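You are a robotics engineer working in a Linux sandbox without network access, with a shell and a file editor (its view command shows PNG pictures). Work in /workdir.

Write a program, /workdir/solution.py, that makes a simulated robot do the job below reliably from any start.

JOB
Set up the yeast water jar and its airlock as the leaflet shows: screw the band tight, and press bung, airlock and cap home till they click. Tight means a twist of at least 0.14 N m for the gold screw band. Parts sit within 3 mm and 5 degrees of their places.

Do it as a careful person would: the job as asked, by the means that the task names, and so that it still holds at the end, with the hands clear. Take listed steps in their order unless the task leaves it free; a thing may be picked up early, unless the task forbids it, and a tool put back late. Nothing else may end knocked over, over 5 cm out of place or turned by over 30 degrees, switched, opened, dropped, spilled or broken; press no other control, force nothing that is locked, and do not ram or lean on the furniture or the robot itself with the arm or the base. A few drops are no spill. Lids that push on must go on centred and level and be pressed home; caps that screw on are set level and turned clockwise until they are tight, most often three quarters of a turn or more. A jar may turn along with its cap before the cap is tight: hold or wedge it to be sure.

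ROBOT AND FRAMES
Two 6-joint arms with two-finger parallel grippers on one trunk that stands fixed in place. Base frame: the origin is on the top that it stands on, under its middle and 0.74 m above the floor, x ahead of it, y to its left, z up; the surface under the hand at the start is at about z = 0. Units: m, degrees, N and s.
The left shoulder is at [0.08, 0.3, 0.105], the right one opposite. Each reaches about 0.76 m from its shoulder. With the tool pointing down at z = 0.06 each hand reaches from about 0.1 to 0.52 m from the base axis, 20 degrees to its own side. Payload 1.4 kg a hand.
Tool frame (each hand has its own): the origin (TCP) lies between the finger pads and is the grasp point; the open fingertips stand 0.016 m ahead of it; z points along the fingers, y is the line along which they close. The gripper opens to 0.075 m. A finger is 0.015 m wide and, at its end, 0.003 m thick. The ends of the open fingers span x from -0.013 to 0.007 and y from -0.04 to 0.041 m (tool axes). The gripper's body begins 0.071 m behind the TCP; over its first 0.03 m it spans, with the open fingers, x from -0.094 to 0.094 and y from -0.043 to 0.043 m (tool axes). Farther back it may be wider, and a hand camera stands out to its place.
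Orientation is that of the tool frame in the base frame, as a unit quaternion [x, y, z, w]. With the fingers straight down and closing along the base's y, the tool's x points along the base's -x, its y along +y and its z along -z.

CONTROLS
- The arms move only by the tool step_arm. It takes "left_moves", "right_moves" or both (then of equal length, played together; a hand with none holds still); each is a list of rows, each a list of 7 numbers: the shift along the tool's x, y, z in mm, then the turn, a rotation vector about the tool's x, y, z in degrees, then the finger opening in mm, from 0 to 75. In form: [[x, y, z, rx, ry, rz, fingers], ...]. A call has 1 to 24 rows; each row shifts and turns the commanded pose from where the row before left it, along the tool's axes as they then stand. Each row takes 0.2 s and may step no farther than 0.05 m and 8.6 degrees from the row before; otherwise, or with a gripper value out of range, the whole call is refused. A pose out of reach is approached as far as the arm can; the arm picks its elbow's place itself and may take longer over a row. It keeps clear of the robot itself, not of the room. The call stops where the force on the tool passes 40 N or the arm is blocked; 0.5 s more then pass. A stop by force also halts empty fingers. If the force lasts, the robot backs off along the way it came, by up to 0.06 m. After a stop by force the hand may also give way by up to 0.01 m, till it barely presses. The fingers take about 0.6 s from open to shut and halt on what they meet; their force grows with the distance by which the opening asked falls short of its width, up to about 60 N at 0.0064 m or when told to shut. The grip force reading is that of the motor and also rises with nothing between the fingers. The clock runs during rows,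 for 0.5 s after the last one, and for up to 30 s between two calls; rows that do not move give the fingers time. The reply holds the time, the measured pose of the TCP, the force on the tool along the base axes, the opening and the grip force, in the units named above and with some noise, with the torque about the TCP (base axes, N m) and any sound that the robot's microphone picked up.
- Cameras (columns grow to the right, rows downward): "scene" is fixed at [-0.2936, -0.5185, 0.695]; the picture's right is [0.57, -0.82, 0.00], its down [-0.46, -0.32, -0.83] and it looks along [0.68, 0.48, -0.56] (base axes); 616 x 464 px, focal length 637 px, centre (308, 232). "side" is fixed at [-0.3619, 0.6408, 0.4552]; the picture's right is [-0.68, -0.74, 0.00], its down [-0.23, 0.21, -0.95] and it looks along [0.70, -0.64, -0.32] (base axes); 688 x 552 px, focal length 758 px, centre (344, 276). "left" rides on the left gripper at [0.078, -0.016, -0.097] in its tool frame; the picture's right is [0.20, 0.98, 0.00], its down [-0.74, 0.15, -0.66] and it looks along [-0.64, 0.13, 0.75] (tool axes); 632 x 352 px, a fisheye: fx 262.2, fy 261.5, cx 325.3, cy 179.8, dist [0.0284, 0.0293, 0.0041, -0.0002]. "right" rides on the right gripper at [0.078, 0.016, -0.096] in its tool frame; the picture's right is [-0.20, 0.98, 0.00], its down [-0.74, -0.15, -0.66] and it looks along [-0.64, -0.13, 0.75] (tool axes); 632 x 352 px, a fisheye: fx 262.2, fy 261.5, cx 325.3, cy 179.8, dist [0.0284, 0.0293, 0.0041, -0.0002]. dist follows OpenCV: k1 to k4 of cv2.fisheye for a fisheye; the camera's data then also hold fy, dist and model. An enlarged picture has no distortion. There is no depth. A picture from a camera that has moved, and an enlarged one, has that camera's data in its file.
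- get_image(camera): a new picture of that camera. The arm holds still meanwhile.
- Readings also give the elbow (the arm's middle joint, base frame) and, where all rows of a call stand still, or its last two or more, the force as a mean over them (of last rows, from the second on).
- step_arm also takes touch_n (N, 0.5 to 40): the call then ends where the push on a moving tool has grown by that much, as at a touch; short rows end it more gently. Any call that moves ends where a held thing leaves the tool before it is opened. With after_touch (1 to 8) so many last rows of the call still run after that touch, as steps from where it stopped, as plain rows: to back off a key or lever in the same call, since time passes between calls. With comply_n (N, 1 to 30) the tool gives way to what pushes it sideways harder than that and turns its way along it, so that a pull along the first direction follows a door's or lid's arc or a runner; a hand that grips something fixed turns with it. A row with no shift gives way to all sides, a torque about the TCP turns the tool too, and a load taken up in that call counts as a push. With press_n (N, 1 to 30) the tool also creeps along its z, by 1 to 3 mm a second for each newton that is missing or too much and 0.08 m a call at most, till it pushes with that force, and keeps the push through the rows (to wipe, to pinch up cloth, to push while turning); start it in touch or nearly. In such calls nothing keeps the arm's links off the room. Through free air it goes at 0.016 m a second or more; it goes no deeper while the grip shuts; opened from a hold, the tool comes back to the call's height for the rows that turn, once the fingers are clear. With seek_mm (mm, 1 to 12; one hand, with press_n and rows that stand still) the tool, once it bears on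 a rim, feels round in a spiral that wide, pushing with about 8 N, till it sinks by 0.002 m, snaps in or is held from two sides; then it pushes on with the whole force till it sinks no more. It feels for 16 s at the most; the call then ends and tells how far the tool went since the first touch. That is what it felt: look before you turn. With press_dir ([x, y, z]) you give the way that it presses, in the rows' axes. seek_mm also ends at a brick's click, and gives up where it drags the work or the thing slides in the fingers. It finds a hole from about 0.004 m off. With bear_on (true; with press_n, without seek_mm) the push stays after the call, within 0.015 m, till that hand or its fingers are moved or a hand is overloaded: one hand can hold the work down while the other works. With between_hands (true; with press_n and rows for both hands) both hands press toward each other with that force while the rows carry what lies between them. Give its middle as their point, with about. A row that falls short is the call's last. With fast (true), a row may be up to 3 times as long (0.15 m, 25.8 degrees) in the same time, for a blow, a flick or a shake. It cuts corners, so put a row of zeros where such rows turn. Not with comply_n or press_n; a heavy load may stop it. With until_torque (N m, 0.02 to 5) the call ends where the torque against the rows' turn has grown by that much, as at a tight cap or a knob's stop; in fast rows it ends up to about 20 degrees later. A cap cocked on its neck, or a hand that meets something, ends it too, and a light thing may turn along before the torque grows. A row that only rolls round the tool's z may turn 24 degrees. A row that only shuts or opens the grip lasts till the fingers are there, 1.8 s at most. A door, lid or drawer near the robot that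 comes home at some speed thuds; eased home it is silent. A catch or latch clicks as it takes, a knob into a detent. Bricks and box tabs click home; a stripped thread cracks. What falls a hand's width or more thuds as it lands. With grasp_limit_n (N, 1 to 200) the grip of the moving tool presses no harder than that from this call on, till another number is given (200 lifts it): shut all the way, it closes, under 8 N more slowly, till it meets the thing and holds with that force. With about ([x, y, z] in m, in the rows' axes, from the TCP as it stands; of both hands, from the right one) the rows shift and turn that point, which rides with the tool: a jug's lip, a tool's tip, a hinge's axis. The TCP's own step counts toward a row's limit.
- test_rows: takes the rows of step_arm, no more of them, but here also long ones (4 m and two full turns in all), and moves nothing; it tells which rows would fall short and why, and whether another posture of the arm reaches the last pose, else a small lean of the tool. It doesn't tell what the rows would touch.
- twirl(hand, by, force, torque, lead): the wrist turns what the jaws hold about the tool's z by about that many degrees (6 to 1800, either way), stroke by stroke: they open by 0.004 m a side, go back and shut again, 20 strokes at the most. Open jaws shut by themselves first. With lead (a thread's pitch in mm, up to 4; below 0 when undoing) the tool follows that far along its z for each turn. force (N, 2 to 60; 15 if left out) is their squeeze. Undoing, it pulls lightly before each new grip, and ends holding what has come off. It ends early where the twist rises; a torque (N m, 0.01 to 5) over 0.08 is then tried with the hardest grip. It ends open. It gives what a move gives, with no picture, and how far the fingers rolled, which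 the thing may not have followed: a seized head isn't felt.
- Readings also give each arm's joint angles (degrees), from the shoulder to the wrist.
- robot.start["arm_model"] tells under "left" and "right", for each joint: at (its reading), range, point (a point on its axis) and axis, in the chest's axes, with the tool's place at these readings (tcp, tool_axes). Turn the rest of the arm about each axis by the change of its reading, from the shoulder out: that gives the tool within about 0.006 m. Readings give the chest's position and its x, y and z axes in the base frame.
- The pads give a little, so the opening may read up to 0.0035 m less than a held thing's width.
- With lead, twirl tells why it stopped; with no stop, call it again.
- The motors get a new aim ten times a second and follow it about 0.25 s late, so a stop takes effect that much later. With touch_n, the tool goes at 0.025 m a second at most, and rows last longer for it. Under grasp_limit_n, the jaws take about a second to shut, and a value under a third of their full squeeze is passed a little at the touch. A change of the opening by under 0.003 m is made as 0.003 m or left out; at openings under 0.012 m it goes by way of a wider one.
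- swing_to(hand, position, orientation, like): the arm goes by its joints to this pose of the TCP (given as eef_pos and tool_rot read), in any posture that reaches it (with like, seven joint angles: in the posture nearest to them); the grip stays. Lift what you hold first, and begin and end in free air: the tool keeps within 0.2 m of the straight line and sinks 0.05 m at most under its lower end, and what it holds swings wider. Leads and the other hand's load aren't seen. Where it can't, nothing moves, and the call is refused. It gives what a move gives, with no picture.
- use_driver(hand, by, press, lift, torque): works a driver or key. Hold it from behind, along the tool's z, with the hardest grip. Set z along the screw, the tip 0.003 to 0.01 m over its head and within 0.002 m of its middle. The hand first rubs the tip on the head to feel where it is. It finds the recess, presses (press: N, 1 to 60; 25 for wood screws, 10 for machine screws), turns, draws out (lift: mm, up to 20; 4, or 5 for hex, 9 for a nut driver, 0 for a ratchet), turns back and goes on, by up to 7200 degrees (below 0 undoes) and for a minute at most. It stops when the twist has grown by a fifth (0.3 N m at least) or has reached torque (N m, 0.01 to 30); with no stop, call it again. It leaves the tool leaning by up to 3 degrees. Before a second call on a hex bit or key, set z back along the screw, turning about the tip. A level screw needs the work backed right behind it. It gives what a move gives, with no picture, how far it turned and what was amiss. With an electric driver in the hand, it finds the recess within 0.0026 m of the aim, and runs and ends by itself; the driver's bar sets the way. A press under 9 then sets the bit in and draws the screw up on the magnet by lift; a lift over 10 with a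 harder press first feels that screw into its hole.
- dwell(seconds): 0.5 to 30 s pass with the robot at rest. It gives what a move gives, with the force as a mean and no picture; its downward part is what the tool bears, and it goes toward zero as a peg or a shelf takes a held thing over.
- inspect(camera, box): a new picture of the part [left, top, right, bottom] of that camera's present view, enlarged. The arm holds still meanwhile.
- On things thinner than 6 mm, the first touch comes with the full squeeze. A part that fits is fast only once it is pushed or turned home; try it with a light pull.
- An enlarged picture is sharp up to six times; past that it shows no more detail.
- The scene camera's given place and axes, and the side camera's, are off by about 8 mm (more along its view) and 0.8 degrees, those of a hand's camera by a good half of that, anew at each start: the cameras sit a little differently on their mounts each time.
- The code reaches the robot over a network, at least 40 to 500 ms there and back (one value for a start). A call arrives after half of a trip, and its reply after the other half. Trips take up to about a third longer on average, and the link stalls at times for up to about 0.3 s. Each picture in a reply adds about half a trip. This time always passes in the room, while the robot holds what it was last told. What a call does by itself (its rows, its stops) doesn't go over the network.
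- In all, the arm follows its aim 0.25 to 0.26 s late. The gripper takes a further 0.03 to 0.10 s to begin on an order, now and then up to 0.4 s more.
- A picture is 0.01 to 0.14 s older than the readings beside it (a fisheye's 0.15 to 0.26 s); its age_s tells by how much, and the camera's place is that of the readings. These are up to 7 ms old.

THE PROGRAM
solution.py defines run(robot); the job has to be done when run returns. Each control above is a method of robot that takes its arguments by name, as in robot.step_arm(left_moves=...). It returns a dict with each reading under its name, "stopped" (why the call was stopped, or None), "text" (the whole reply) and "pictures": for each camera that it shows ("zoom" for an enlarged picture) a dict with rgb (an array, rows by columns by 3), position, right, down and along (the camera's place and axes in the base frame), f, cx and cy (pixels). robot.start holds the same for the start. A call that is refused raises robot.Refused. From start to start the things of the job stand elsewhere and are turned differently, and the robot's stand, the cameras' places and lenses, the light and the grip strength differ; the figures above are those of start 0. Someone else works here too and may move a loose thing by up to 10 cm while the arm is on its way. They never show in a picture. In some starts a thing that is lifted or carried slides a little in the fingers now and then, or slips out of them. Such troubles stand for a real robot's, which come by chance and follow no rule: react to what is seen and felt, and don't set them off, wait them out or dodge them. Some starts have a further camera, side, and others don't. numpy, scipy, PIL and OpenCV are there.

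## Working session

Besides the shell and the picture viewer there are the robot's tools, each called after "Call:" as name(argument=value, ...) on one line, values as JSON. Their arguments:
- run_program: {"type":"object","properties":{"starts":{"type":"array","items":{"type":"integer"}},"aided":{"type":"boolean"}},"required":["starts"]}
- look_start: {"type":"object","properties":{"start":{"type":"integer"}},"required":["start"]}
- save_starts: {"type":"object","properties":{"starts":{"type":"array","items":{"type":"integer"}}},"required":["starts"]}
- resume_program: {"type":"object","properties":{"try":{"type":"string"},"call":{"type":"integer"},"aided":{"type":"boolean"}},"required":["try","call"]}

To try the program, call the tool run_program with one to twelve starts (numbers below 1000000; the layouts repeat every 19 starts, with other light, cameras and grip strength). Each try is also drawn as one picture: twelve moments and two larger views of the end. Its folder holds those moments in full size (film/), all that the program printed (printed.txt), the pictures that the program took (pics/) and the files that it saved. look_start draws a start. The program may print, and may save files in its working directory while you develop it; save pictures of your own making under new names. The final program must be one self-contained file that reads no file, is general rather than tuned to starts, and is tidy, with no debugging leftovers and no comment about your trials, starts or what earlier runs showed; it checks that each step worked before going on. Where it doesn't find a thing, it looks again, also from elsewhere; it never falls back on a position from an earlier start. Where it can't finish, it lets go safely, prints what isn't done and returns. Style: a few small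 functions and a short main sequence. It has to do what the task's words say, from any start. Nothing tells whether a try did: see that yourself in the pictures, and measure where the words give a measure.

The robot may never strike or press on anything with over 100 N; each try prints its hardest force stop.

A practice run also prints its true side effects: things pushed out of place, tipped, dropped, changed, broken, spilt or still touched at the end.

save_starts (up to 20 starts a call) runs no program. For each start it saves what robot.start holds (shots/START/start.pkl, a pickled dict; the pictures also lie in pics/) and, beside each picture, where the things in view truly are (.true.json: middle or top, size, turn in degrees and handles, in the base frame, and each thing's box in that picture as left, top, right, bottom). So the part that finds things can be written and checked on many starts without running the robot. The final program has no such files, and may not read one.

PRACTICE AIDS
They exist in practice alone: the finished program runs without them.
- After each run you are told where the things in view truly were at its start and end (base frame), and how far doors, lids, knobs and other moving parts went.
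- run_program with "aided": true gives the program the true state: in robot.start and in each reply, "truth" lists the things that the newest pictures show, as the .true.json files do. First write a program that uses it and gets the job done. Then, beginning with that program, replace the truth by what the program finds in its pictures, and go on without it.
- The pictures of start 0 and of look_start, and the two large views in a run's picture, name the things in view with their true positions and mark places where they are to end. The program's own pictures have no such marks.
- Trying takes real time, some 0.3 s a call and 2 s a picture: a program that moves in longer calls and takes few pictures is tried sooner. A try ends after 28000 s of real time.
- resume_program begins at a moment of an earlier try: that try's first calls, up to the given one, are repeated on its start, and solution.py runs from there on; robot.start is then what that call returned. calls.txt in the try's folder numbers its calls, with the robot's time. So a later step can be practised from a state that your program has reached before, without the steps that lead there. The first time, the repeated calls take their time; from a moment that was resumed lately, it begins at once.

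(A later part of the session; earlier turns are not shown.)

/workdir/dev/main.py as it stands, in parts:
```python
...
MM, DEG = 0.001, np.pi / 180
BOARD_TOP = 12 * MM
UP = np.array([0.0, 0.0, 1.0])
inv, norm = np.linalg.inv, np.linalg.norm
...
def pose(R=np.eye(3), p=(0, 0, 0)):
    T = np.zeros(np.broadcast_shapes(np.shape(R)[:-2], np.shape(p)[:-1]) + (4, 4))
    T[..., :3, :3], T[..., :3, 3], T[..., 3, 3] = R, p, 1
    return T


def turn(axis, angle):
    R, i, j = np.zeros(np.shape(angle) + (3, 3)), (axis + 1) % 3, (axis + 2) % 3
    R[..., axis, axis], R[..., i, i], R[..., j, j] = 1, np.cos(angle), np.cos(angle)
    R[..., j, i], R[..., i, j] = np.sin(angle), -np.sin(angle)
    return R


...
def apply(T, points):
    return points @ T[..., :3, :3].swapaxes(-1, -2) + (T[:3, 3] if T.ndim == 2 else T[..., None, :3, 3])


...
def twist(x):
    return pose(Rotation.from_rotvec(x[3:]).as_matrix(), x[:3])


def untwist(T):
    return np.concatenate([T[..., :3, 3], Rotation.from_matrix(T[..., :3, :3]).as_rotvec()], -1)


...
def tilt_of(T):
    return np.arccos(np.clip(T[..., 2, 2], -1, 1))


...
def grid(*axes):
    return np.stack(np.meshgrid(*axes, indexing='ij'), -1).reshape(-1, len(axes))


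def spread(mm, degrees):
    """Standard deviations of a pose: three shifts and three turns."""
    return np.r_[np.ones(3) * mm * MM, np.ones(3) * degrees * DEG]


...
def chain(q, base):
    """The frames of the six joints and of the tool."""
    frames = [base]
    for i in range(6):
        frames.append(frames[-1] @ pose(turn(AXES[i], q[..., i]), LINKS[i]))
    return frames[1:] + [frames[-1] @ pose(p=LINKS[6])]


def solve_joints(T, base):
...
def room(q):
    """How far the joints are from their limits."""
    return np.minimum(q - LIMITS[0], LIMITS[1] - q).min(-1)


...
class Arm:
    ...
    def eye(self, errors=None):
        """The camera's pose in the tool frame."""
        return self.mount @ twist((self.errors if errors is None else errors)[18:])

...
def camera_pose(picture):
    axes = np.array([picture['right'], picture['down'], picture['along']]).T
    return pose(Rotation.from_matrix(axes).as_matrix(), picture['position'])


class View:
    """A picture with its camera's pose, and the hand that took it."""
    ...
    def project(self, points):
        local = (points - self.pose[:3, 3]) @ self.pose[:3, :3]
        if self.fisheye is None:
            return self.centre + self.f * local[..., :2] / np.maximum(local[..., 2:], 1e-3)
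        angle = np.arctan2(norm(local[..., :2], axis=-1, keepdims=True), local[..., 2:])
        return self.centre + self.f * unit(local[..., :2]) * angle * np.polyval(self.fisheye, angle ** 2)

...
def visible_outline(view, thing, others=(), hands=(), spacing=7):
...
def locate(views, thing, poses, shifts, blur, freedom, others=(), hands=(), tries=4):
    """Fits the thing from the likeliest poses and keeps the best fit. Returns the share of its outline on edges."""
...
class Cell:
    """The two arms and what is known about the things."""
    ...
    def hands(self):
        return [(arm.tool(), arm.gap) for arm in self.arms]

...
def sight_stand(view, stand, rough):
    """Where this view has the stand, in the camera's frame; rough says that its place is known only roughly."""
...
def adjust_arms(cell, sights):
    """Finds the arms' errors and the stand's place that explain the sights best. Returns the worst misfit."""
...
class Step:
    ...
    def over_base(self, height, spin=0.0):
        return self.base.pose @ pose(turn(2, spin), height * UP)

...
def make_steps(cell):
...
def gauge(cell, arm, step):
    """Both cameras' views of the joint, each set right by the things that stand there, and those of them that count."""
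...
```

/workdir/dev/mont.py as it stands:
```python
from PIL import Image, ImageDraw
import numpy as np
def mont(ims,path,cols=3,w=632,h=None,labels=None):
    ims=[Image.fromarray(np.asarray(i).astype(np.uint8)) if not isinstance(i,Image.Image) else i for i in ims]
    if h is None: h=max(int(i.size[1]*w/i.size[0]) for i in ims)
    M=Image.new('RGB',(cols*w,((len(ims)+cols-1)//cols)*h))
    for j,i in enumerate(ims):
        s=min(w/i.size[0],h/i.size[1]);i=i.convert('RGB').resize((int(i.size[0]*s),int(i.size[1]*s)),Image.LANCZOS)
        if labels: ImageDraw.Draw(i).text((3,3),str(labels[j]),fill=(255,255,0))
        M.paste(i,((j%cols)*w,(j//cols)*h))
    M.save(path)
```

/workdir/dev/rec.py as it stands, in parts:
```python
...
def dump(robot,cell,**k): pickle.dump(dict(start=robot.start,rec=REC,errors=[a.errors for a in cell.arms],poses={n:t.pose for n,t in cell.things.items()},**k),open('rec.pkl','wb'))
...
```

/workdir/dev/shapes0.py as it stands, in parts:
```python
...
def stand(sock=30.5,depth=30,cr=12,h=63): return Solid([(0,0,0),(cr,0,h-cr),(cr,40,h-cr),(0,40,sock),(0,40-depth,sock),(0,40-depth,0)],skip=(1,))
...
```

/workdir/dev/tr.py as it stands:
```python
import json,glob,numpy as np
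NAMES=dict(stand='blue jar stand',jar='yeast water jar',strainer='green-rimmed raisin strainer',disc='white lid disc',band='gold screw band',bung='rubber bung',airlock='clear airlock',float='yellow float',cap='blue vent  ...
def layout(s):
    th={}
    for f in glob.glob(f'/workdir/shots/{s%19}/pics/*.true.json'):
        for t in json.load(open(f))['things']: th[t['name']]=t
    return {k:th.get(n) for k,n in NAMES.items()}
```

View /tmp/a.png

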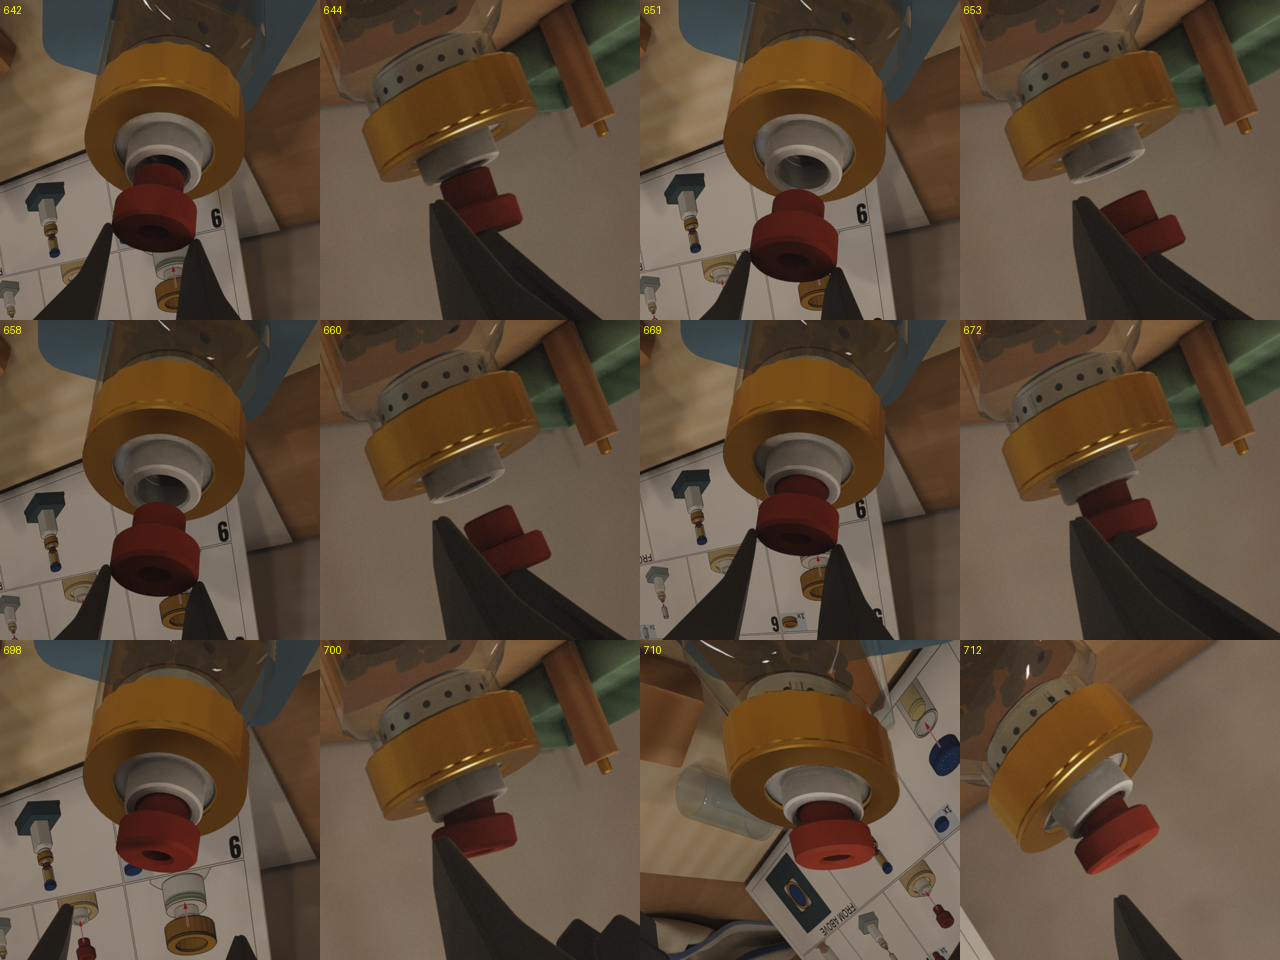

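View /tmp/b.png

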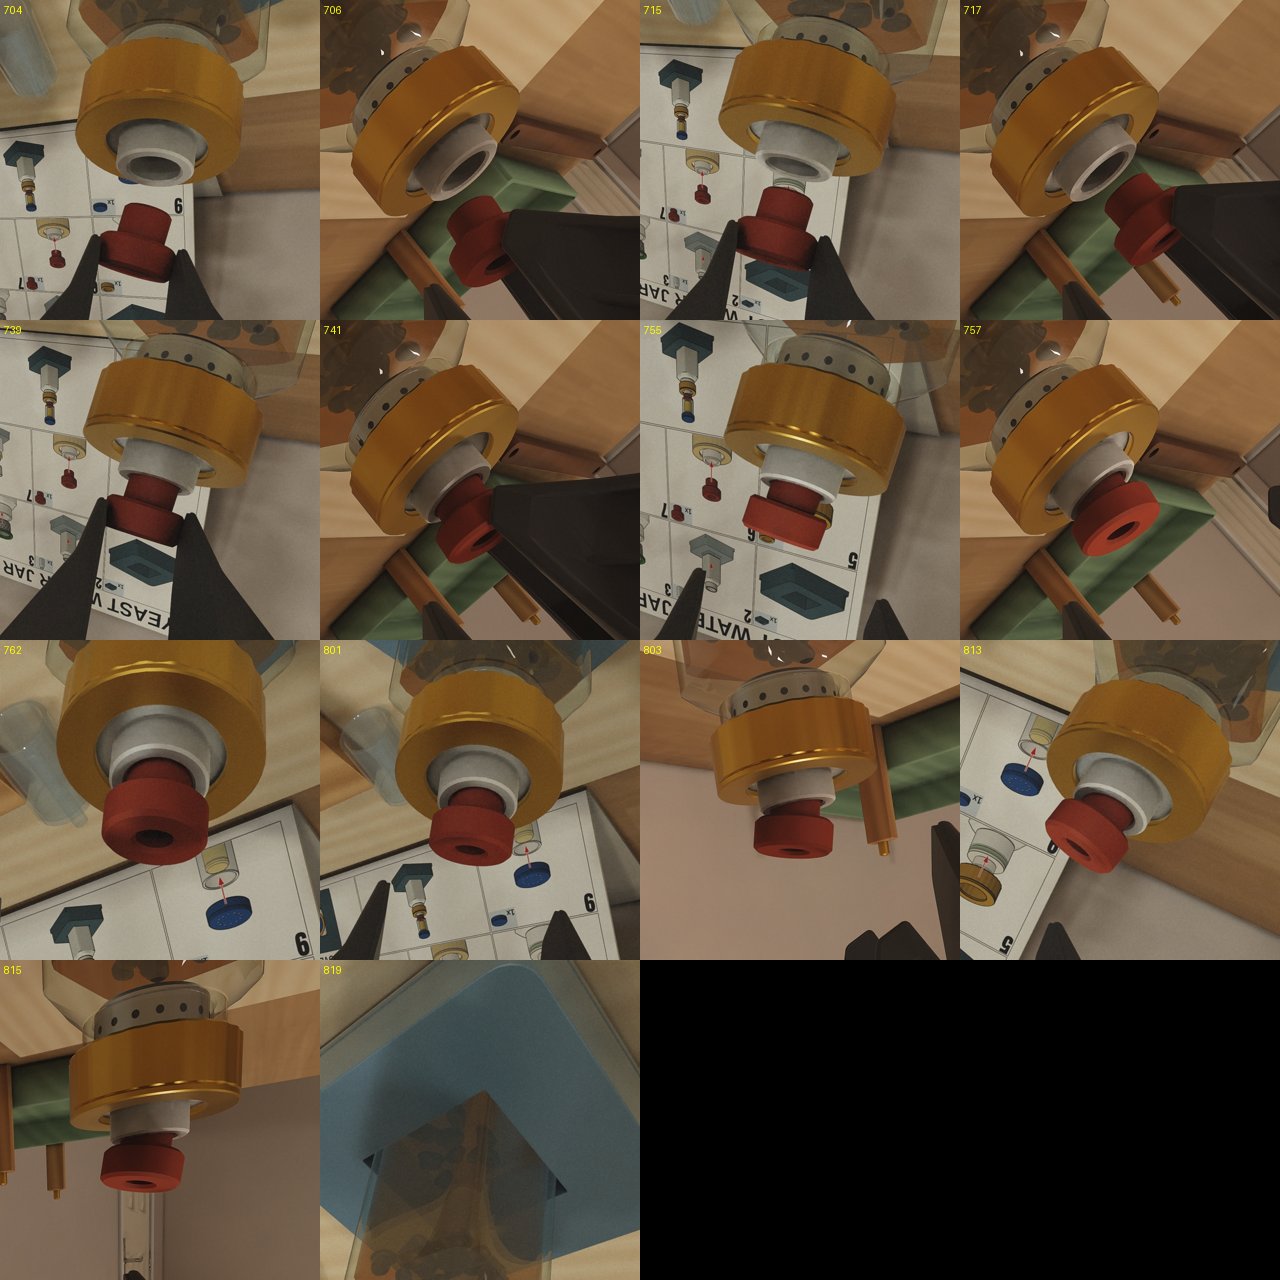

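```bash
cd /workdir; cat src/c_see.py; cat runs/042_start1038/pics/698_zoom.json; cat dev/wrapper.py
```

```text
# ---------------------------------------------------------------- outlines in pictures

def camera_pose(picture):
    axes = np.array([picture['right'], picture['down'], picture['along']]).T
    return pose(Rotation.from_matrix(axes).as_matrix(), picture['position'])


class View:
    """A picture with its camera's pose, and the hand that took it."""

    def __init__(self, picture, T, arm=None):
        self.rgb, self.pose, self.arm = picture['rgb'], T, arm
        self.f = np.array([picture['f'], picture.get('fy', picture['f'])])
        self.centre, self.size = np.array([picture['cx'], picture['cy']]), np.array(self.rgb.shape[1::-1])
        self.fisheye = [*picture['dist'][::-1], 1] if picture.get('model') == 'fisheye' else None
        if arm:
            self.q, self.slack, self.gap = arm.q.copy(), arm.slack.copy(), arm.gap
            self.smooth, self.blurred = cv2.GaussianBlur(self.rgb.astype(np.float32) / 255, (0, 0), 0.8), {}

    def project(self, points):
        local = (points - self.pose[:3, 3]) @ self.pose[:3, :3]
        if self.fisheye is None:
            return self.centre + self.f * local[..., :2] / np.maximum(local[..., 2:], 1e-3)
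        angle = np.arctan2(norm(local[..., :2], axis=-1, keepdims=True), local[..., 2:])
        return self.centre + self.f * unit(local[..., :2]) * angle * np.polyval(self.fisheye, angle ** 2)

    def covers(self, pixels):
        inside = ((pixels > 4) & (pixels < self.size - 4)).all(-1)
        return inside if self.fisheye is None else inside & (norm(pixels - self.centre, axis=-1) < 300)

    def sample(self, image, pixels):
        flat = (pixels - 0.5).astype(np.float32).reshape(-1, 1, 2)
        parts = [cv2.remap(image, flat[i:i + 30000], None, cv2.INTER_LINEAR, borderMode=cv2.BORDER_REPLICATE)
                 for i in range(0, len(flat), 30000)]
        return np.concatenate(parts).reshape(pixels.shape[:-1] + image.shape[2:])


class Thing:
    """A thing shaped by a closed profile of (radius, height, core) in mm: a square core, grown by the radius."""

    def __init__(self, name, profile, least=0.38, clear=False, faint=(), leans=(90,), long=1.0, weight=0.0):
        self.name, self.clear, self.faint, self.weight = name, clear, faint, weight
        self.least = least                          # the share of its outline that must lie on edges
        self.leans = np.array(leans) * DEG          # the tilts at which it rests when it has fallen over
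        self.profile = np.array([(*corner, 0)[:3] for corner in profile], float) * MM
        self.stretch = np.array([1, long])
        self.rounding, _, self.core = self.profile[(self.profile[:, 0] + self.profile[:, 2]).argmax()]
        self.radius, self.height = self.rounding + self.core, self.profile[:, 1].max()
        self.middle = UP * self.height / 2
        self.pose, self.squash = None, np.ones(3)

    def centre(self):
        return apply(self.pose, self.middle)

    def radial(self, points, core):
        d = np.abs(points[..., :2]) - np.asarray(core)[..., None] * self.stretch
        return norm(np.maximum(d, 0), axis=-1) + np.minimum(d.max(-1), 0)

    def distance(self, points):
        """Roughly how far points lie outside the thing's hull."""
        local = apply(inv(self.pose), points)
        return np.maximum(self.radial(local, self.core) - self.rounding, np.abs(local[..., 2] - self.middle[2]) - self.middle[2])

    def contains(self, points):
        near = self.distance(points) < 0
        local = apply(inv(self.pose), points[near]) / self.squash
        inside = np.zeros(len(local), bool)
        for a, b in zip(self.profile, np.roll(self.profile, -1, 0)):
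            if a[1] != b[1]:
                t = (local[:, 2] - a[1]) / (b[1] - a[1])
                inside ^= (t >= 0) & (t < 1) & (self.radial(local, a[2] + t * (b[2] - a[2])) < a[0] + t * (b[0] - a[0]) - 1e-4)
        near[near] = inside
        return near

    def outline(self, eye, step):
        """Points on the thing's edges and contours as seen from the eye, and their directions (own frame)."""
        points, directions, eye = [], [], eye / self.squash
        along = lambda length: (np.arange(int(length / step + 0.3)) + 0.5)[:, None] / max(int(length / step + 0.3), 1)
        for i, ((r, z, c), (r2, z2, c2)) in enumerate(zip(self.profile, np.roll(self.profile, -1, 0))):
            for quarter in range(4) if r + c > 0 else ():
                R = turn(2, quarter * np.pi / 2)
                corner, other = (np.r_[(R @ v)[:2] * self.stretch, 0] for v in ([1, 1, 0], [1, -1, 0]))
                if i not in self.faint:
                    angle = (quarter + along(r * np.pi / 2)[:, 0]) * np.pi / 2
                    ring, side = turn(2, angle), along(c * norm(corner - other))
                    points += [c * corner + r * ring[:, :, 0] + z * UP, c * (other + side * (corner - other)) + r * R[:, 0] + z * UP]
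                    directions += [ring[:, :, 1], 0 * side + R[:, 1]]
                if z != z2 and r2 + c2 > 0:
                    sight = eye - c * corner
                    graze = (r + (r2 - r) * (eye[2] - z) / (z2 - z)) / norm(sight[:2])
                    for out in turn(2, heading(sight) + np.array([-1, 1]) * np.arccos(np.clip(graze, -1, 1)))[:, :, 0]:
                        if abs(graze) < 1 and (out * corner >= 0).all() or r == r2 == 0:
                            a, b, t = c * corner + r * out + z * UP, c2 * corner + r2 * out + z2 * UP, along(abs(z2 - z))
                            points.append(a + t * (b - a))
                            directions.append(0 * t + unit(b - a))
        return np.vstack(points) * self.squash, np.vstack(directions) * self.squash


def unhidden(eye, points, things=(), hands=()):
    """Which points the eye sees past these things and grippers (pose, gap)."""
    reach = np.r_[np.arange(0.6, 20, 0.8), np.arange(20, 140, 3)][:, None] * MM
    rays = points[:, None] + unit(eye - points)[:, None] * reach
    seen = np.ones(len(points), bool)
    for thing in things:
        if not thing.clear:
            seen &= ~thing.contains(rays).any(1)
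    for T, gap in hands:
        rays = points[:, None] + (eye - points)[:, None] * np.r_[np.linspace(0, 0.1, 12), np.linspace(0.12, 0.9, 50)][:, None]
        seen &= hand_distance(apply(inv(T), rays), gap).min(1) > 1 * MM
    return seen


def visible_outline(view, thing, others=(), hands=(), spacing=7):
    eye = view.pose[:3, 3]
    points, directions = thing.outline(apply(inv(thing.pose), eye), spacing * norm(eye - thing.centre()) / view.f[0])
    keep = view.covers(view.project(apply(thing.pose, points)))
    own = (view.pose @ inv(view.arm.eye()), view.gap)
    keep[keep] = unhidden(eye, apply(thing.pose, points[keep]), {thing, *others}, [own, *hands])
    return points[keep], directions[keep]


def in_picture(view, T, points, directions):
    """The pixels of outline points, and the outline's normals there."""
    pixels = view.project(apply(T, points))
    along = unit(view.project(apply(T, points + 1e-4 * directions)) - pixels)
    return pixels, along[..., ::-1] * [-1, 1]


def contrast(a, b):
    """The step between two colours, with a change of hue counting for more than one of shade."""
    step = (a - b) / ((a + b) / 2 + 0.16)
    shade = step.mean(-1)
    return np.sqrt(shade ** 2 + 4 * ((step - shade[..., None]) ** 2).sum(-1))


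def nearest_edges(view, pixels, normals, reach):
    """How far along each normal the picture has an edge, and how clear that is."""
    s = np.arange(-reach - 1, reach + 1.01, 0.5)
    lines = pixels[:, None] + s[:, None] * normals[:, None]
    colours = sum(view.sample(view.smooth, lines + side * normals[:, None, ::-1] * [1, -1]) for side in (-2, 0, 2)) / 3
    strength = contrast(colours[:, 2:], colours[:, :-2])
    before, at, after, s = strength[:, :-2], strength[:, 1:-1], strength[:, 2:], s[2:-2]
    peak = np.where((at >= before) & (at > after) & (at > 0.006), at, 0)
    best = np.arange(len(pixels)), (peak / (peak + 0.03) * np.exp(-1.4 * (s / reach) ** 2)).argmax(1)
    offset = s[best[1]] + 0.25 * (before - after)[best] / np.minimum((before - 2 * at + after)[best], -1e-9)
    return np.where(peak[best] > 0, offset, 0), (peak[best] / (peak[best] + 0.02)) ** 2


def sensitivity(view, T, world, normals):
    """How the outline's pixels move along their normals with a twist of the frame T."""
    pixels = view.project(world)
    pull = np.stack([((view.project(world + 1e-6 * axis) - pixels) * normals).sum(1) for axis in np.eye(3)], 1) / 1e-6
    return np.c_[pull @ T[:3, :3], np.cross(world - T[:3, 3], pull) @ T[:3, :3]]


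def fit(views, things, free, others=(), hands=(), reaches=(10, 7, 5, 3, 2, 2)):
    """Lays the things' outlines on the pictures' edges by moving the things and views in free (item: spread).
    Returns the share of each thing's outline that lies on an edge."""
    items, first = list(free), [item.pose for item in free]
    prior = np.concatenate(list(free.values())) ** -2.0
    for count, reach in enumerate(reaches):
        if count % 3 == 0:
            outlines = [(view, thing, *visible_outline(view, thing, [*things, *others], hands)) for view in views for thing in things]
            outlines = [outline for outline in outlines if len(outline[2])]
            if not outlines:
                return np.zeros(len(things))
        rows = []
        for view, thing, points, directions in outlines:
            pixels, normals = in_picture(view, thing.pose, points, directions)
            J = [sensitivity(view, item.pose, apply(thing.pose, points), normals) * (1 if item is thing else -1)
                 if item in (thing, view) else np.zeros((len(points), 6)) for item in items]
            rows.append((np.hstack(J), *nearest_edges(view, pixels, normals, reach), np.full(len(points), things.index(thing))))
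        J, offset, clarity, owner = map(np.concatenate, zip(*rows))
        moved = np.concatenate([untwist(inv(T) @ item.pose) for T, item in zip(first, items)])
        step = np.zeros(len(prior))
        for scale in reach / np.array([1, 2, 4, 4, 5]):
            weight = clarity / (1 + ((J @ step - offset) / scale) ** 2) ** 2 / scale ** 2
            step = np.linalg.solve(J.T @ (J * weight[:, None]) + np.diag(prior), J.T @ (weight * offset) - prior * moved)
        for item, x in zip(items, step.reshape(-1, 6)):
            item.pose = item.pose @ twist(x)
    hit = (np.abs(J @ step - offset) < 0.8) & (clarity > 0.1)
    return np.array([hit[owner == k].sum() / max((owner == k).sum(), 10) for k in range(len(things))])


def edge_votes(view, thing, shifts, blur, others, hands):
    """How many points of the thing's outline meet an edge at each shift, and how many were tried."""
    points, directions = visible_outline(view, thing, others, hands, spacing=4 * blur)
    pick = random.permutation(len(points))[:160]
    if not len(pick):
        return np.zeros(len(shifts)), 0
    if blur not in view.blurred:
        view.blurred[blur] = cv2.GaussianBlur(view.smooth, (0, 0), blur)
    pixels, normals = in_picture(view, shifted(thing.pose, shifts), points[pick], directions[pick])
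    across, along = (contrast(*(view.sample(view.blurred[blur], pixels + side * blur * n) for side in (-1, 1))) ** 2
                     for n in (normals, normals[..., ::-1] * [1, -1]))
    return (np.maximum((across - along) / (across + along + 0.03 ** 2), 0) ** 2 * view.covers(pixels)).sum(1), len(pick)


def search(views, thing, poses, shifts, blur, others=(), hands=()):
    """Each pose at the shift where the thing's outline meets the most edges, best first."""
    found = []
    for thing.pose in poses:
        votes, count = map(sum, zip(*[edge_votes(view, thing, shifts, blur, others, hands) for view in views]))
        found.append((votes.max() / max(count, 20), shifted(thing.pose, shifts[votes.argmax()])))
    return [T for _, T in sorted(found, key=lambda entry: -entry[0])]


def locate(views, thing, poses, shifts, blur, freedom, others=(), hands=(), tries=4):
    """Fits the thing from the likeliest poses and keeps the best fit. Returns the share of its outline on edges."""
    fits = []
    for thing.pose in search(views, thing, poses, shifts, blur, others, hands)[:tries]:
        reaches = np.r_[np.geomspace(4 * blur, 3, 7), 2, 2]
        fits.append((fit(views, [thing], {thing: freedom}, others, hands, reaches)[0], thing.pose))
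    share, thing.pose = max(fits, key=lambda entry: entry[0])
    return share


def sideways(view, point, reach, step):
    """Shifts of a point across the line of sight."""
    ahead = unit(point - view.pose[:3, 3])
    across = unit(np.cross(ahead, UP))
    return grid(*[np.arange(-reach, reach + 1e-6, step)] * 2) @ [across, np.cross(ahead, across)]


{"position": [0.2688, 0.1004, 0.2799], "right": [0.512, 0.8436, -0.1621], "down": [0.3068, -0.0034, 0.9518], "along": [0.8023, -0.5371, -0.2606], "f": 988.7, "cx": 310.4, "cy": 691.7, "age_s": 0.223}import sys;sys.path.insert(0,'/workdir/dev')
import importlib,time,shutil,os,traceback
import main
from main import *
from rec import *
import rec
LOG=open('log.txt','w')
def note(*a):
    print(*[np.round(x, 2) if isinstance(x, (float, np.ndarray)) else x for x in a],file=LOG,flush=True)
    if a[0]=='TROUBLE': print(''.join(traceback.format_tb(a[2].__traceback__)[-4:]),file=LOG,flush=True)
main.note=rec.print=note
_assemble=main.assemble
def assemble(cell,step):
    checkpoint(cell,step.part.name)
    return _assemble(cell,step)
main.assemble=assemble
import tr
def truly(cell,things):
    T=getattr(cell.arms[0].robot,'truth',{})
    for th in things:
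        t=T.get(tr.NAMES[th.name])
        if t and 'centre' in t and th.pose is not None: note('   truth',th.name,np.array(t['centre'])/MM,t.get('tilt'),'believed',th.centre()/MM,np.arccos(min(1,th.pose[2,2]))/DEG)
_check=main.check
def check(cell,arm,step):
    try: return _check(cell,arm,step)
    finally: truly(cell,[*cell.stack[-2:],step.part])
main.check=check
_find=main.find
def find(cell,thing,*a):
    _find(cell,thing,*a);truly(cell,[thing])
main.find=find
def run(robot):
    robot=Counting(robot);t=time.process_time();shutil.copy('/workdir/dev/main.py','main_used.py')
    if robot.start['time_s']>1:
        cell,k=restore(robot)
        main.Cell=lambda r:cell;main.rise=main.survey=lambda c:0
        _ms=main.make_steps;main.make_steps=lambda c:_ms(c)[len(c.stack)-1:]
    else:
        _survey=main.survey
        def survey(cell): _survey(cell);dump(robot,cell)
        main.survey=survey
    try: main.run(robot)
    finally: dump_sent();note('cpu',round(time.process_time()-t),'t',robot.last['time_s'])
```

Call:
save_starts(starts=[1027,1038])

```text
shots/1027: start.pkl, pics/000_scene.true.json, pics/000_right.true.json, pics/000_left.true.json, pics/000_side.true.json
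shots/1038: start.pkl, pics/000_scene.true.json, pics/000_right.true.json, pics/000_left.true.json, pics/000_side.true.json
```

```bash
cd /workdir/dev; cat > off.py <<'E'
"""Offline replay of a run's pictures."""
import sys,json,pickle,os
sys.path.insert(0,'/workdir/dev')
import main
from main import *
from PIL import Image
from mont import mont
np.set_printoptions(precision=2,suppress=True,linewidth=160)
class R:
    Refused=KeyError
    def __init__(s,n): s.start=pickle.load(open(f'/workdir/shots/{n}/start.pkl','rb'))
def pic(d,i):
    p=json.load(open(f'{d}/pics/{i:03d}_zoom.json'));p['rgb']=np.array(Image.open(f'{d}/pics/{i:03d}_zoom.png').convert('RGB'));return p
def view(arm,d,i):
    p=pic(d,i);arm.q=solve_joints(camera_pose(p)@inv(arm.mount),arm.base);arm.slack=np.zeros(6)
    return View(p,arm.tool()@arm.eye(),arm)
def load(d,n,stand,left,right):
    cell=Cell(R(n));f=f'/tmp/cal_{n}.pkl'
    cell.stand.pose=pose(turn(2,stand[2]*DEG),[stand[0],stand[1],BOARD_TOP])
    if not os.path.exists(f):
        sights=[]
        for arm,ids in zip(cell.arms,(left,right)):
            k=0
            for i in ids:
                v=view(arm,d,i);seen=sight_stand(v,cell.stand,not k)
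                if seen is None: print('miss',i);continue
                m=adjust_arms(cell,[*sights,(v,seen)]);print(i,round(m,1),end='; ')
                if m<6: sights.append((v,seen));k+=1
                else: adjust_arms(cell,sights)
        pickle.dump(([a.errors for a in cell.arms],cell.stand.pose),open(f,'wb'))
    e,cell.stand.pose=pickle.load(open(f,'rb'))
    for a,x in zip(cell.arms,e): a.errors=x
    steps=make_steps(cell)
    for s in steps[:4]: s.part.pose=s.over_base(s.seat);cell.stack.append(s.part)
    return cell,steps
def overlay(views,things,cell):
    out=[]
    for v in views:
        im=v.rgb.copy()
        for t in things:
            p,_=visible_outline(v,t,cell.stack,cell.hands())
            for x in v.project(apply(t.pose,p)): cv2.circle(im,tuple(int(round(c)) for c in x),2,(0,255,0) if t is things[0] else (0,160,255),-1)
        out.append(im)
    return out
def serve(cell,d,arm,ids,gap):
    other=cell.other(arm);other.gap=75*MM;arm.gap=gap*MM
    vs={arm:view(arm,d,ids[0]),other:view(other,d,ids[1])}
    for a in cell.arms: a.look=lambda *x,a=a:copy(vs[a])
RUNS={1038:('/workdir/runs/042_start1038',1038,(.39,.019,-135),[23,27,31,35,39,43,47],[66,70,74,78,82,85,89]),
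      1027:('/workdir/runs/042_start1027',1027,(.357,.101,108),[24,28,32,36,40,44,48],[69,73,77,81,86,90,95])}
E
cat > off1.py <<'E'
from off import *
n=int(sys.argv[1]);cell,steps=load(*RUNS[n]);d=RUNS[n][0];step=steps[4];main.note=lambda *a:0
L,Rr=cell.arms
pairs={1038:[(642,644,27),(651,653,27),(658,660,27),(669,672,27),(698,700,44),(710,712,44)],1027:[(704,706,27),(715,717,27),(724,726,27),(739,741,27),(755,757,44),(801,803,44),(813,815,44)]}[n]
ims=[]
for a,b,gap in pairs:
    arm=min(cell.arms,key=lambda x:np.abs(solve_joints(camera_pose(pic(d,a))@inv(x.mount),x.base)[4]))
    best=None
    for x in cell.arms:
        T=camera_pose(pic(d,a))@inv(x.mount);q=solve_joints(T,x.base);e=norm(untwist(inv(chain(q,x.base)[6])@T))+ (room(q)<0)
        sc=norm(T[:3,3]-cell.disc.pose[:3,3]-[0,0,.03]) if gap<30 else e
        if best is None or sc<best[0]: best=(sc,x)
    arm=L if a in(698,710,755,801,813) and n==1027 else best[1]
    if len(sys.argv)>2: arm=cell.arms[int(sys.argv[2])]
    serve(cell,d,arm,(a,b),gap)
    cell.bung.pose=step.over_base(step.seat)
    views,stack=gauge(cell,arm,step)
    piv=pose(p=UP*12*MM)
    poses=[step.over_base(step.seat)@piv@twist(np.r_[0,0,0,rx,ry,0]*DEG)@inv(piv) for rx in(-16,-8,0,8,16) for ry in(-16,-8,0,8,16)]
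    sh=locate(views,cell.bung,poses,grid(np.arange(-6,7,1.),np.arange(-6,7,1.),np.arange(0,30,1.) if gap<30 else np.arange(0,10,1.))*MM,2,spread(3,6),cell.stack,cell.hands(),6)
    tool=views[0].pose@inv(arm.eye());g=inv(tool)@cell.bung.pose;T=inv(cell.disc.pose)@cell.bung.pose
    print(a,arm.side,'share %.2f'%sh,'foot on base',T[:3,3]/MM,'tilt %.1f'%(tilt_of(T)/DEG),'| tool tilt %.0f'%(np.arccos(-tool[2,2])/DEG),'pad in part',apply(inv(g),step.pad)/MM,'r %.1f'%(norm(apply(inv(g),step.pad)[:2])/MM),'axis in tool',g[:3,2],'head in tool',apply(g,UP*16.5*MM)/MM,flush=True)
    ims+=overlay(views,[cell.bung,*stack],cell)
mont(ims,f'/tmp/o{n}.png',4,400,400)
E
(timeout 560 python3 off1.py 1038 > /tmp/o1038.txt 2>&1 & timeout 560 python3 off1.py 1027 0 > /tmp/o1027.txt 2>&1; wait); cat /tmp/o1038.txt /tmp/o1027.txt
```

```text
23 0.1; 27 0.2; 31 0.7; 35 2.9; 39 2.7; 43 2.8; 47 2.7; 66 2.7; 70 2.7; 74 2.7; 78 2.7; 82 2.9; 85 2.8; 89 3.2; 642 left share 0.57 foot on base [ 0.18  1.37 21.63] tilt 4.2 | tool tilt 25 pad in part [-0.36  2.05 22.74] r 2.1 axis in tool [-0.48 -0.   -0.88] head in tool [ 7.84 -0.1  19.46]
651 left share 0.61 foot on base [-0.68  1.25 31.65] tilt 2.0 | tool tilt 30 pad in part [-0.13  0.81 23.42] r 0.8 axis in tool [-0.47 -0.   -0.88] head in tool [ 6.95 -0.01 20.74]
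658 left share 0.55 foot on base [-0.54 -1.55 30.96] tilt 1.4 | tool tilt 29 pad in part [-0.16  1.1  23.23] r 1.1 axis in tool [-0.47  0.   -0.88] head in tool [ 7.14 -0.04 20.43]
669 left share 0.55 foot on base [-1.11  2.25 15.79] tilt 3.0 | tool tilt 30 pad in part [-0.11  0.99 23.18] r 1.0 axis in tool [-0.54 -0.01 -0.84] head in tool [ 7.44  0.   20.09]
698 left share 0.46 foot on base [-0.36 -0.75 13.59] tilt 10.5 | tool tilt 33 pad in part [  3.79 -32.14  54.49] r 32.4 axis in tool [-0.69 -0.   -0.73] head in tool [ 5.48  0.61 64.84]
710 left share 0.47 foot on base [-0.42 -0.97 13.8 ] tilt 10.5 | tool tilt 45 pad in part [-76.05 -63.01  76.38] r 98.8 axis in tool [-0.73  0.37 -0.57] head in tool [-17.36 -84.54  91.01]
24 0.1; 28 0.4; 32 1.1; 36 2.6; 40 3.1; 44 3.1; 48 3.4; 69 3.4; 73 3.4; 77 3.4; 81 3.4; 86 3.4; 90 3.4; 95 3.4; 704 left share 0.54 foot on base [-4.05 -5.06 32.44] tilt 11.5 | tool tilt 40 pad in part [ 3.66  3.92 14.87] r 5.4 axis in tool [-0.74 -0.14 -0.66] head in tool [-1.81  0.11 17.88]
715 left share 0.59 foot on base [ 2.29  0.46 29.75] tilt 1.8 | tool tilt 50 pad in part [ 3.79  3.65 14.81] r 5.3 axis in tool [-0.74 -0.15 -0.66] head in tool [-1.77 -0.07 17.78]
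724 left share 0.58 foot on base [ 1.71  2.11 29.29] tilt 1.2 | tool tilt 50 pad in part [ 3.84  3.65 14.85] r 5.3 axis in tool [-0.74 -0.15 -0.66] head in tool [-1.77 -0.07 17.83]
739 left share 0.50 foot on base [-1.37 -0.89 16.24] tilt 4.4 | tool tilt 50 pad in part [ 3.28  3.53 14.41] r 4.8 axis in tool [-0.8  -0.14 -0.58] head in tool [-1.54  0.14 17.65]
755 left share 0.53 foot on base [-0.34  0.02 13.92] tilt 9.1 | tool tilt 56 pad in part [41.13 33.96 32.5 ] r 53.3 axis in tool [-0.9  -0.16 -0.41] head in tool [-4.78  1.44 70.12]
801 left share 0.54 foot on base [ 0.07 -0.34 13.4 ] tilt 13.0 | tool tilt 29 pad in part [28.91 14.82 48.76] r 32.5 axis in tool [-0.66 -0.01 -0.75] head in tool [ 0.17  1.85 60.66]
813 left share 0.50 foot on base [-0.11 -0.42 13.31] tilt 11.8 | tool tilt 50 pad in part [21.64 64.53 69.36] r 68.1 axis in tool [-0.74 -0.48 -0.48] head in tool [-2.99 49.86 85.03]
```

Call:
save_starts(starts=[1026,1029,1030,1031,1032,1034,1040,1041,1042,1044])

```text
shots/1026: start.pkl, pics/000_scene.true.json, pics/000_right.true.json, pics/000_left.true.json, pics/000_side.true.json
shots/1029: start.pkl, pics/000_scene.true.json, pics/000_right.true.json, pics/000_left.true.json, pics/000_side.true.json
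shots/1030: start.pkl, pics/000_scene.true.json, pics/000_right.true.json, pics/000_left.true.json, pics/000_side.true.json
shots/1031: start.pkl, pics/000_scene.true.json, pics/000_right.true.json, pics/000_left.true.json, pics/000_side.true.json
shots/1032: start.pkl, pics/000_scene.true.json, pics/000_right.true.json, pics/000_left.true.json, pics/000_side.true.json
shots/1034: start.pkl, pics/000_scene.true.json, pics/000_right.true.json, pics/000_left.true.json, pics/000_side.true.json
shots/1040: start.pkl, pics/000_scene.true.json, pics/000_right.true.json, pics/000_left.true.json, pics/000_side.true.json
shots/1041: start.pkl, pics/000_scene.true.json, pics/000_right.true.json, pics/000_left.true.json, pics/000_side.true.json
shots/1042: start.pkl, pics/000_scene.true.json, pics/000_right.true.json, pics/000_left.true.json, pics/000_side.true.json
shots/1044: start.pkl, pics/000_scene.true.json, pics/000_right.true.json, pics/000_left.true.json, pics/000_side.true.json
```

```bash
cd /workdir/dev; cat > off2.py <<'E'
from off import *
import glob,re
ST={1026:(.335,.037,177),1029:(.3,.02,-90),1030:(.329,.002,-70),1031:(.356,.041,162),1032:(.418,.078,-121),1034:(.382,.215,94),1040:(.377,-.063,-93),1041:(.342,.013,-166),1042:(.46,.067,-89),1044:(.284,.014,-135)}
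main.note=lambda *a:0
for n in map(int,sys.argv[1:]):
    d=f'/workdir/runs/042_start{n}';P=sorted((int(f.split('_')[0]),f.split('_')[1][:-4]) for f in os.listdir(d+'/pics') if f.endswith('png'));P=[p for p in P if p[0]]
    r0=min(i for i,k in P if k=='right');Z=[i for i,k in P if k=='zoom']
    cell,steps=load(d,n,ST[n],[i for i in Z if i<r0],[i for i in Z if i>r0][:7]);print()
    for step in (steps[4],steps[7]):
        if step is steps[7]:
            for s in steps[4:7]: s.part.pose=s.over_base(s.seat);cell.stack.append(s.part)
        last=None
        for a,b in zip(Z,Z[1:]):
            if a<500 or b-a>3: continue
            for arm in cell.arms:
                p=json.load(open(f'{d}/pics/{a:03d}_zoom.json'));T=camera_pose(p)@inv(arm.mount);q=solve_joints(T,arm.base)
                pad=apply(inv(step.base.pose)@arm.tool(q),step.pad)-[0,0,step.grip_heights[0]]
                if norm(pad[:2])<9*MM and step.seat-3*MM<pad[2]<step.entry+2*MM and room(q)>0 and (last is None or a-last[1]<25): last=(arm,a,b)
        if not last: print(n,step.part.name,'none');continue
        arm,a,b=last;serve(cell,d,arm,(a,b),step.width/MM-1);step.part.pose=step.over_base(step.seat+5*MM)
        views,stack=gauge(cell,arm,step)
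        sh=locate(views,step.part,[step.part.pose],grid(np.arange(-3,4,1.),np.arange(-3,4,1.),np.arange(-6,8,1.))*MM,2,spread(3,4),cell.stack,cell.hands(),6)
        tool=views[0].pose@inv(arm.eye());g=inv(tool)@step.part.pose;T=inv(step.base.pose)@step.part.pose
        print(n,step.part.name,a,arm.side,'share %.2f'%sh,'foot',T[:3,3]/MM,'tilt %.1f'%(tilt_of(T)/DEG),'| tool %.0f'%(np.arccos(-tool[2,2])/DEG),'pad z %.1f r %.1f'%(apply(inv(g),step.pad)[2]/MM,norm(apply(inv(g),step.pad)[:2])/MM),'grip pt in tool',apply(g,UP*step.grip_heights[0])/MM,flush=True)
E
(python3 off2.py 1026 1029 1030 1031 1032 > /tmp/p1.txt 2>&1 &); (python3 off2.py 1034 1040 1041 1042 1044 > /tmp/p2.txt 2>&1 &)
cd /workdir; for d in runs/041*/; do echo "== $d"; awk '/plan bung/{p=1} p{print} /check bung/{p=0}' $d/log.txt | cut -c1-150 | grep -v -e ' gauge' -e show -e rough; done
```

```text
== runs/041_start1015/
plan bung 5.39 left 44.0 20.0 16.5 0
pregrasp 0.61 [-0.87 -3.94 -1.46  1.81  0.77  0.02] [-53.13  10.01 100.97  45.38   3.07  -0.98] 1.0
sunk [-0.41 -0.24 -0.34  0.31  0.34  0.1 ] [-0.03 -0.36  0.46]
gripped 22.9 [-0.34 -0.24 -0.29  0.31  0.35  0.1 ]
 refine [0.48 0.43 0.7  0.68] on base [ 2.11  1.38 37.12  1.61 -2.32 -0.94]
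 measure [ 0.37  0.44  3.28  1.74 -2.39 -1.24] 22.9
 refine [0.58 0.44 0.68 0.65] on base [-2.23  0.01 27.94  0.47 -1.24 -1.03]
 measure [-0.2   0.03 -0.27  0.08  0.52  0.01] 26.7
dip [ 0.28  0.24 17.05] 20.0 [-2.1  0.4  2.1]
bear 0 8.0 [ 0.54 -0.15 15.93  0.4  -1.32  0.  ] [1.2 0.4 5.4] 26.7 5.31 False
 refine [0.54 0.45 0.72 0.66] on base [-0.29 -0.51 15.56 -0.92 -0.84 -1.07]
 measure [-0.64 -0.34 -0.16 -1.31  0.46 -0.  ] 26.7
bear 2 8.0 [ 0.61 -0.16 12.95 -0.36 -0.75 -0.  ] [-0.9 -0.7  8.8] 26.7 17.05 False
press 3.5 [ 0.44 -0.09 12.6  -0.2  -0.69 -0.  ] [-0.7 -1.2  8.8] 26.4 20.84 False
press 5.0 [ 0.51 -0.04 12.15 -0.19 -0.68 -0.  ] [ 0.  -0.3 12. ] 26.4 23.9 False
press 6.5 [ 0.45 -0.04 12.05 -0.19 -0.66 -0.  ] [ 0.3  0.1 11.7] 26.4 27.06 False
press 8.0 [ 0.16 -0.05 11.51 -0.19 -0.55 -0.  ] [-1.1  0.2 11.9] 26.4 29.82 False
press 9.5 [ 0.02  0.11 11.2  -0.12 -0.5  -0.  ] [ 0.2  0.8 13.2] 26.4 32.18 False
press 11.0 [ 0.08  0.12 11.02 -0.12 -0.48 -0.  ] [-1.3 -0.4 12.9] 26.4 34.93 False
press 12.5 [ 0.1  -0.03 10.6  -0.09 -0.46 -0.  ] [-0.5 -0.7 15.4] 26.4 38.03 False
press 14.0 [ 0.21 -0.03 10.03 -0.1  -0.35 -0.  ] [-0.4  0.9 14.2] 26.4 40.1 False
press 15.5 [-0.43  0.3   6.52 -0.02  0.17  0.  ] [-0.8 -0.2 16.6] 26.4 39.88 True
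 refine [0.53 0.45 0.56 0.66] on base [-0.4  -0.14  8.23 -0.06  0.51 -1.07]
check bung [0.43 0.23 0.51] True True
== runs/041_start1020/
plan bung 5.6 left 44.0 20.0 16.5 0
pregrasp 0.68 [-0.54 -0.49 -0.3   2.11 -0.41 -0.03] [-36.34 -16.66 124.92  46.1    9.55  18.87] 1.0
sunk [ 0.05 -0.35 -0.31  0.04  1.12 -0.1 ] [-0.37 -0.09  0.28]
gripped 22.9 [ 0.36 -0.4   0.05  0.08  1.23 -0.1 ]
 refine [0.6  0.75 0.62 0.6 ] on base [ 1.93  0.9  33.52 -0.65 -0.55 -0.13]
 measure [-1.33  0.49  2.18 -0.69 -0.64 -0.29] 26.7
 refine [0.56 0.79 0.68 0.63] on base [-1.39 -0.37 28.55 -0.5  -1.53 -0.16]
 measure [-0.09 -0.04 -0.23 -0.27  0.16  0.  ] 26.7
dip [-0.51 -0.   16.67] 20.0 [-1.6  1.6  0.9]
bear 0 8.0 [-0.37  0.16 15.7  -0.12 -0.92 -0.  ] [ 1.5 -1.   6.3] 26.7 5.53 False
 refine [0.53 0.7  0.7  0.61] on base [-0.38 -0.21 15.72 -0.44 -0.35 -0.3 ]
 measure [-0.36 -0.07 -0.42 -0.32  0.66  0.02] 26.7
bear 2 8.0 [-0.44 -0.09 12.81 -0.22 -0.39 -0.  ] [-0.6 -0.2  7.3] 26.7 12.01 False
press 3.5 [-0.32 -0.09 11.56 -0.22 -0.38 -0.  ] [-0.7 -0.3  8.3] 26.1 18.15 False
press 5.0 [-0.36 -0.14 11.16 -0.22 -0.34 -0.  ] [-1.3 -0.4 10.1] 26.1 21.75 False
press 6.5 [-0.37 -0.14 10.68 -0.22 -0.33 -0.  ] [-1.1  0.   8.5] 26.1 24.88 False
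press 8.0 [-0.52 -0.28 10.42 -0.22 -0.28 -0.  ] [-1.   0.9 10. ] 26.1 27.65 False
press 9.5 [-0.64 -0.27  9.67 -0.22 -0.21 -0.  ] [-0.8  1.  10.6] 26.1 30.71 False
press 11.0 [-0.64 -0.27  9.67 -0.22 -0.21 -0.  ] [-1.3  0.7 12.4] 26.1 33.47 False
press 12.5 [-0.8  -0.47  9.4  -0.22 -0.16 -0.  ] [-1.3 -0.9 12.8] 26.1 37.12 False
press 14.0 [-0.82 -0.46  9.   -0.21 -0.12 -0.  ] [-2.8  0.1 13.7] 26.1 39.98 False
press 15.5 [-0.86 -0.46  8.13 -0.21  0.03  0.  ] [-3.1  1.6 14.4] 26.1 42.32 False
press 17.0 [-1.09 -0.89  7.66 -0.22  0.16  0.  ] [-1.6  0.3 14.9] 26.1 44.5 False
press 18.5 [-1.13 -0.88  4.26 -0.19  0.83  0.  ] [-1.   0.3 15.4] 26.1 44.45 True
 refine [0.52 0.75 0.5  0.61] on base [-0.52 -0.18  8.14 -0.38  2.26 -0.39]
check bung [0.55 0.14 2.29] True True
== runs/041_start1022/
plan bung 6.19 left 44.0 25.0 16.5 0
pregrasp 0.66 [-2.56 -2.07 -0.87  0.86  0.09 -0.  ] [-59.87  22.49  84.59  48.09  10.8   24.25] 1.0
sunk [ 0.43  0.05  2.04  0.57  0.14 -0.12] [ 0.09 -0.44 -2.04]
gripped 23.8 [ 0.43  0.05  2.05  0.57  0.14 -0.12]
 refine [0.58 0.46 0.77 0.66] on base [-0.97 -0.24 35.11 -0.29 -0.67 -0.12]
 measure [-2.31  1.06  1.02 -0.26 -0.46 -0.26] 27.0
 refine [0.61 0.52 0.8  0.66] on base [-0.73 -0.37 27.44 -0.84 -1.01 -0.4 ]
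 measure [ 0.13 -0.    0.31 -0.51  0.04 -0.39] 27.0
dip [ 0.54 -0.33 16.76] 20.0 [-1.2  1.9  1. ]
bear 0 8.0 [ 0.84 -0.29 15.84 -0.61 -1.23 -0.01] [ 1.1 -1.7  4. ] 27.0 2.26 False
 refine [0.55 0.41 0.49 0.65] on base [ 0.95 -0.1  15.68 -0.97 -1.66 -0.65]
 measure [-0.12  0.27 -0.42 -0.42 -0.28 -0.02] 27.0
bear 2 8.0 [ 0.64 -0.72 14.43 -0.21 -1.39 -0.  ] [-1.8  1.1  3.4] 27.0 17.52 False
press 3.5 [ 0.76 -0.7  13.6  -0.12 -1.   -0.  ] [-0.5  1.   5.8] 26.5 27.33 False
press 5.0 [ 0.62 -0.67 11.83 -0.11 -0.72 -0.  ] [-0.6  1.2  8. ] 26.5 31.06 False
press 6.5 [ 0.53 -0.65 11.21 -0.1  -0.61 -0.  ] [-1.1  2.1  8.1] 26.5 33.91 False
press 8.0 [ 0.51 -0.65 11.02 -0.1  -0.58 -0.  ] [-1.  -0.5  8.8] 26.5 37.7 False
press 9.5 [ 0.33 -0.61  9.91 -0.08 -0.4  -0.  ] [-1.6  1.6 12.4] 26.5 41.49 False
press 11.0 [ 0.36 -0.63  9.7  -0.08 -0.37 -0.  ] [-0.7  0.9 11.8] 26.5 44.32 False
press 12.5 [ 0.21 -0.62  9.46 -0.08 -0.31 -0.  ] [ 0.8  0.7 14. ] 26.5 48.55 False
press 14.0 [-0.35 -0.88  8.97 -0.15 -0.17 -0.  ] [-0.2  2.  13.8] 26.5 52.5 False
press 15.5 [-0.86 -0.89  7.95 -0.15  0.21  0.  ] [-1.5  0.6 14.6] 26.5 55.45 False
press 17.0 [-0.75 -0.9   7.91 -0.15  0.21  0.  ] [-0.4  0.1 16.6] 26.5 57.86 False
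press 18.5 [-1.19 -0.83  4.14 -0.13  0.72  0.  ] [ 1.6  0.3 16.5] 26.5 58.99 True
 refine [0.5  0.48 0.34 0.67] on base [ 0.71 -0.73  8.03 -0.53  1.56 -0.87]
check bung [1.02 0.03 1.65] True True
```

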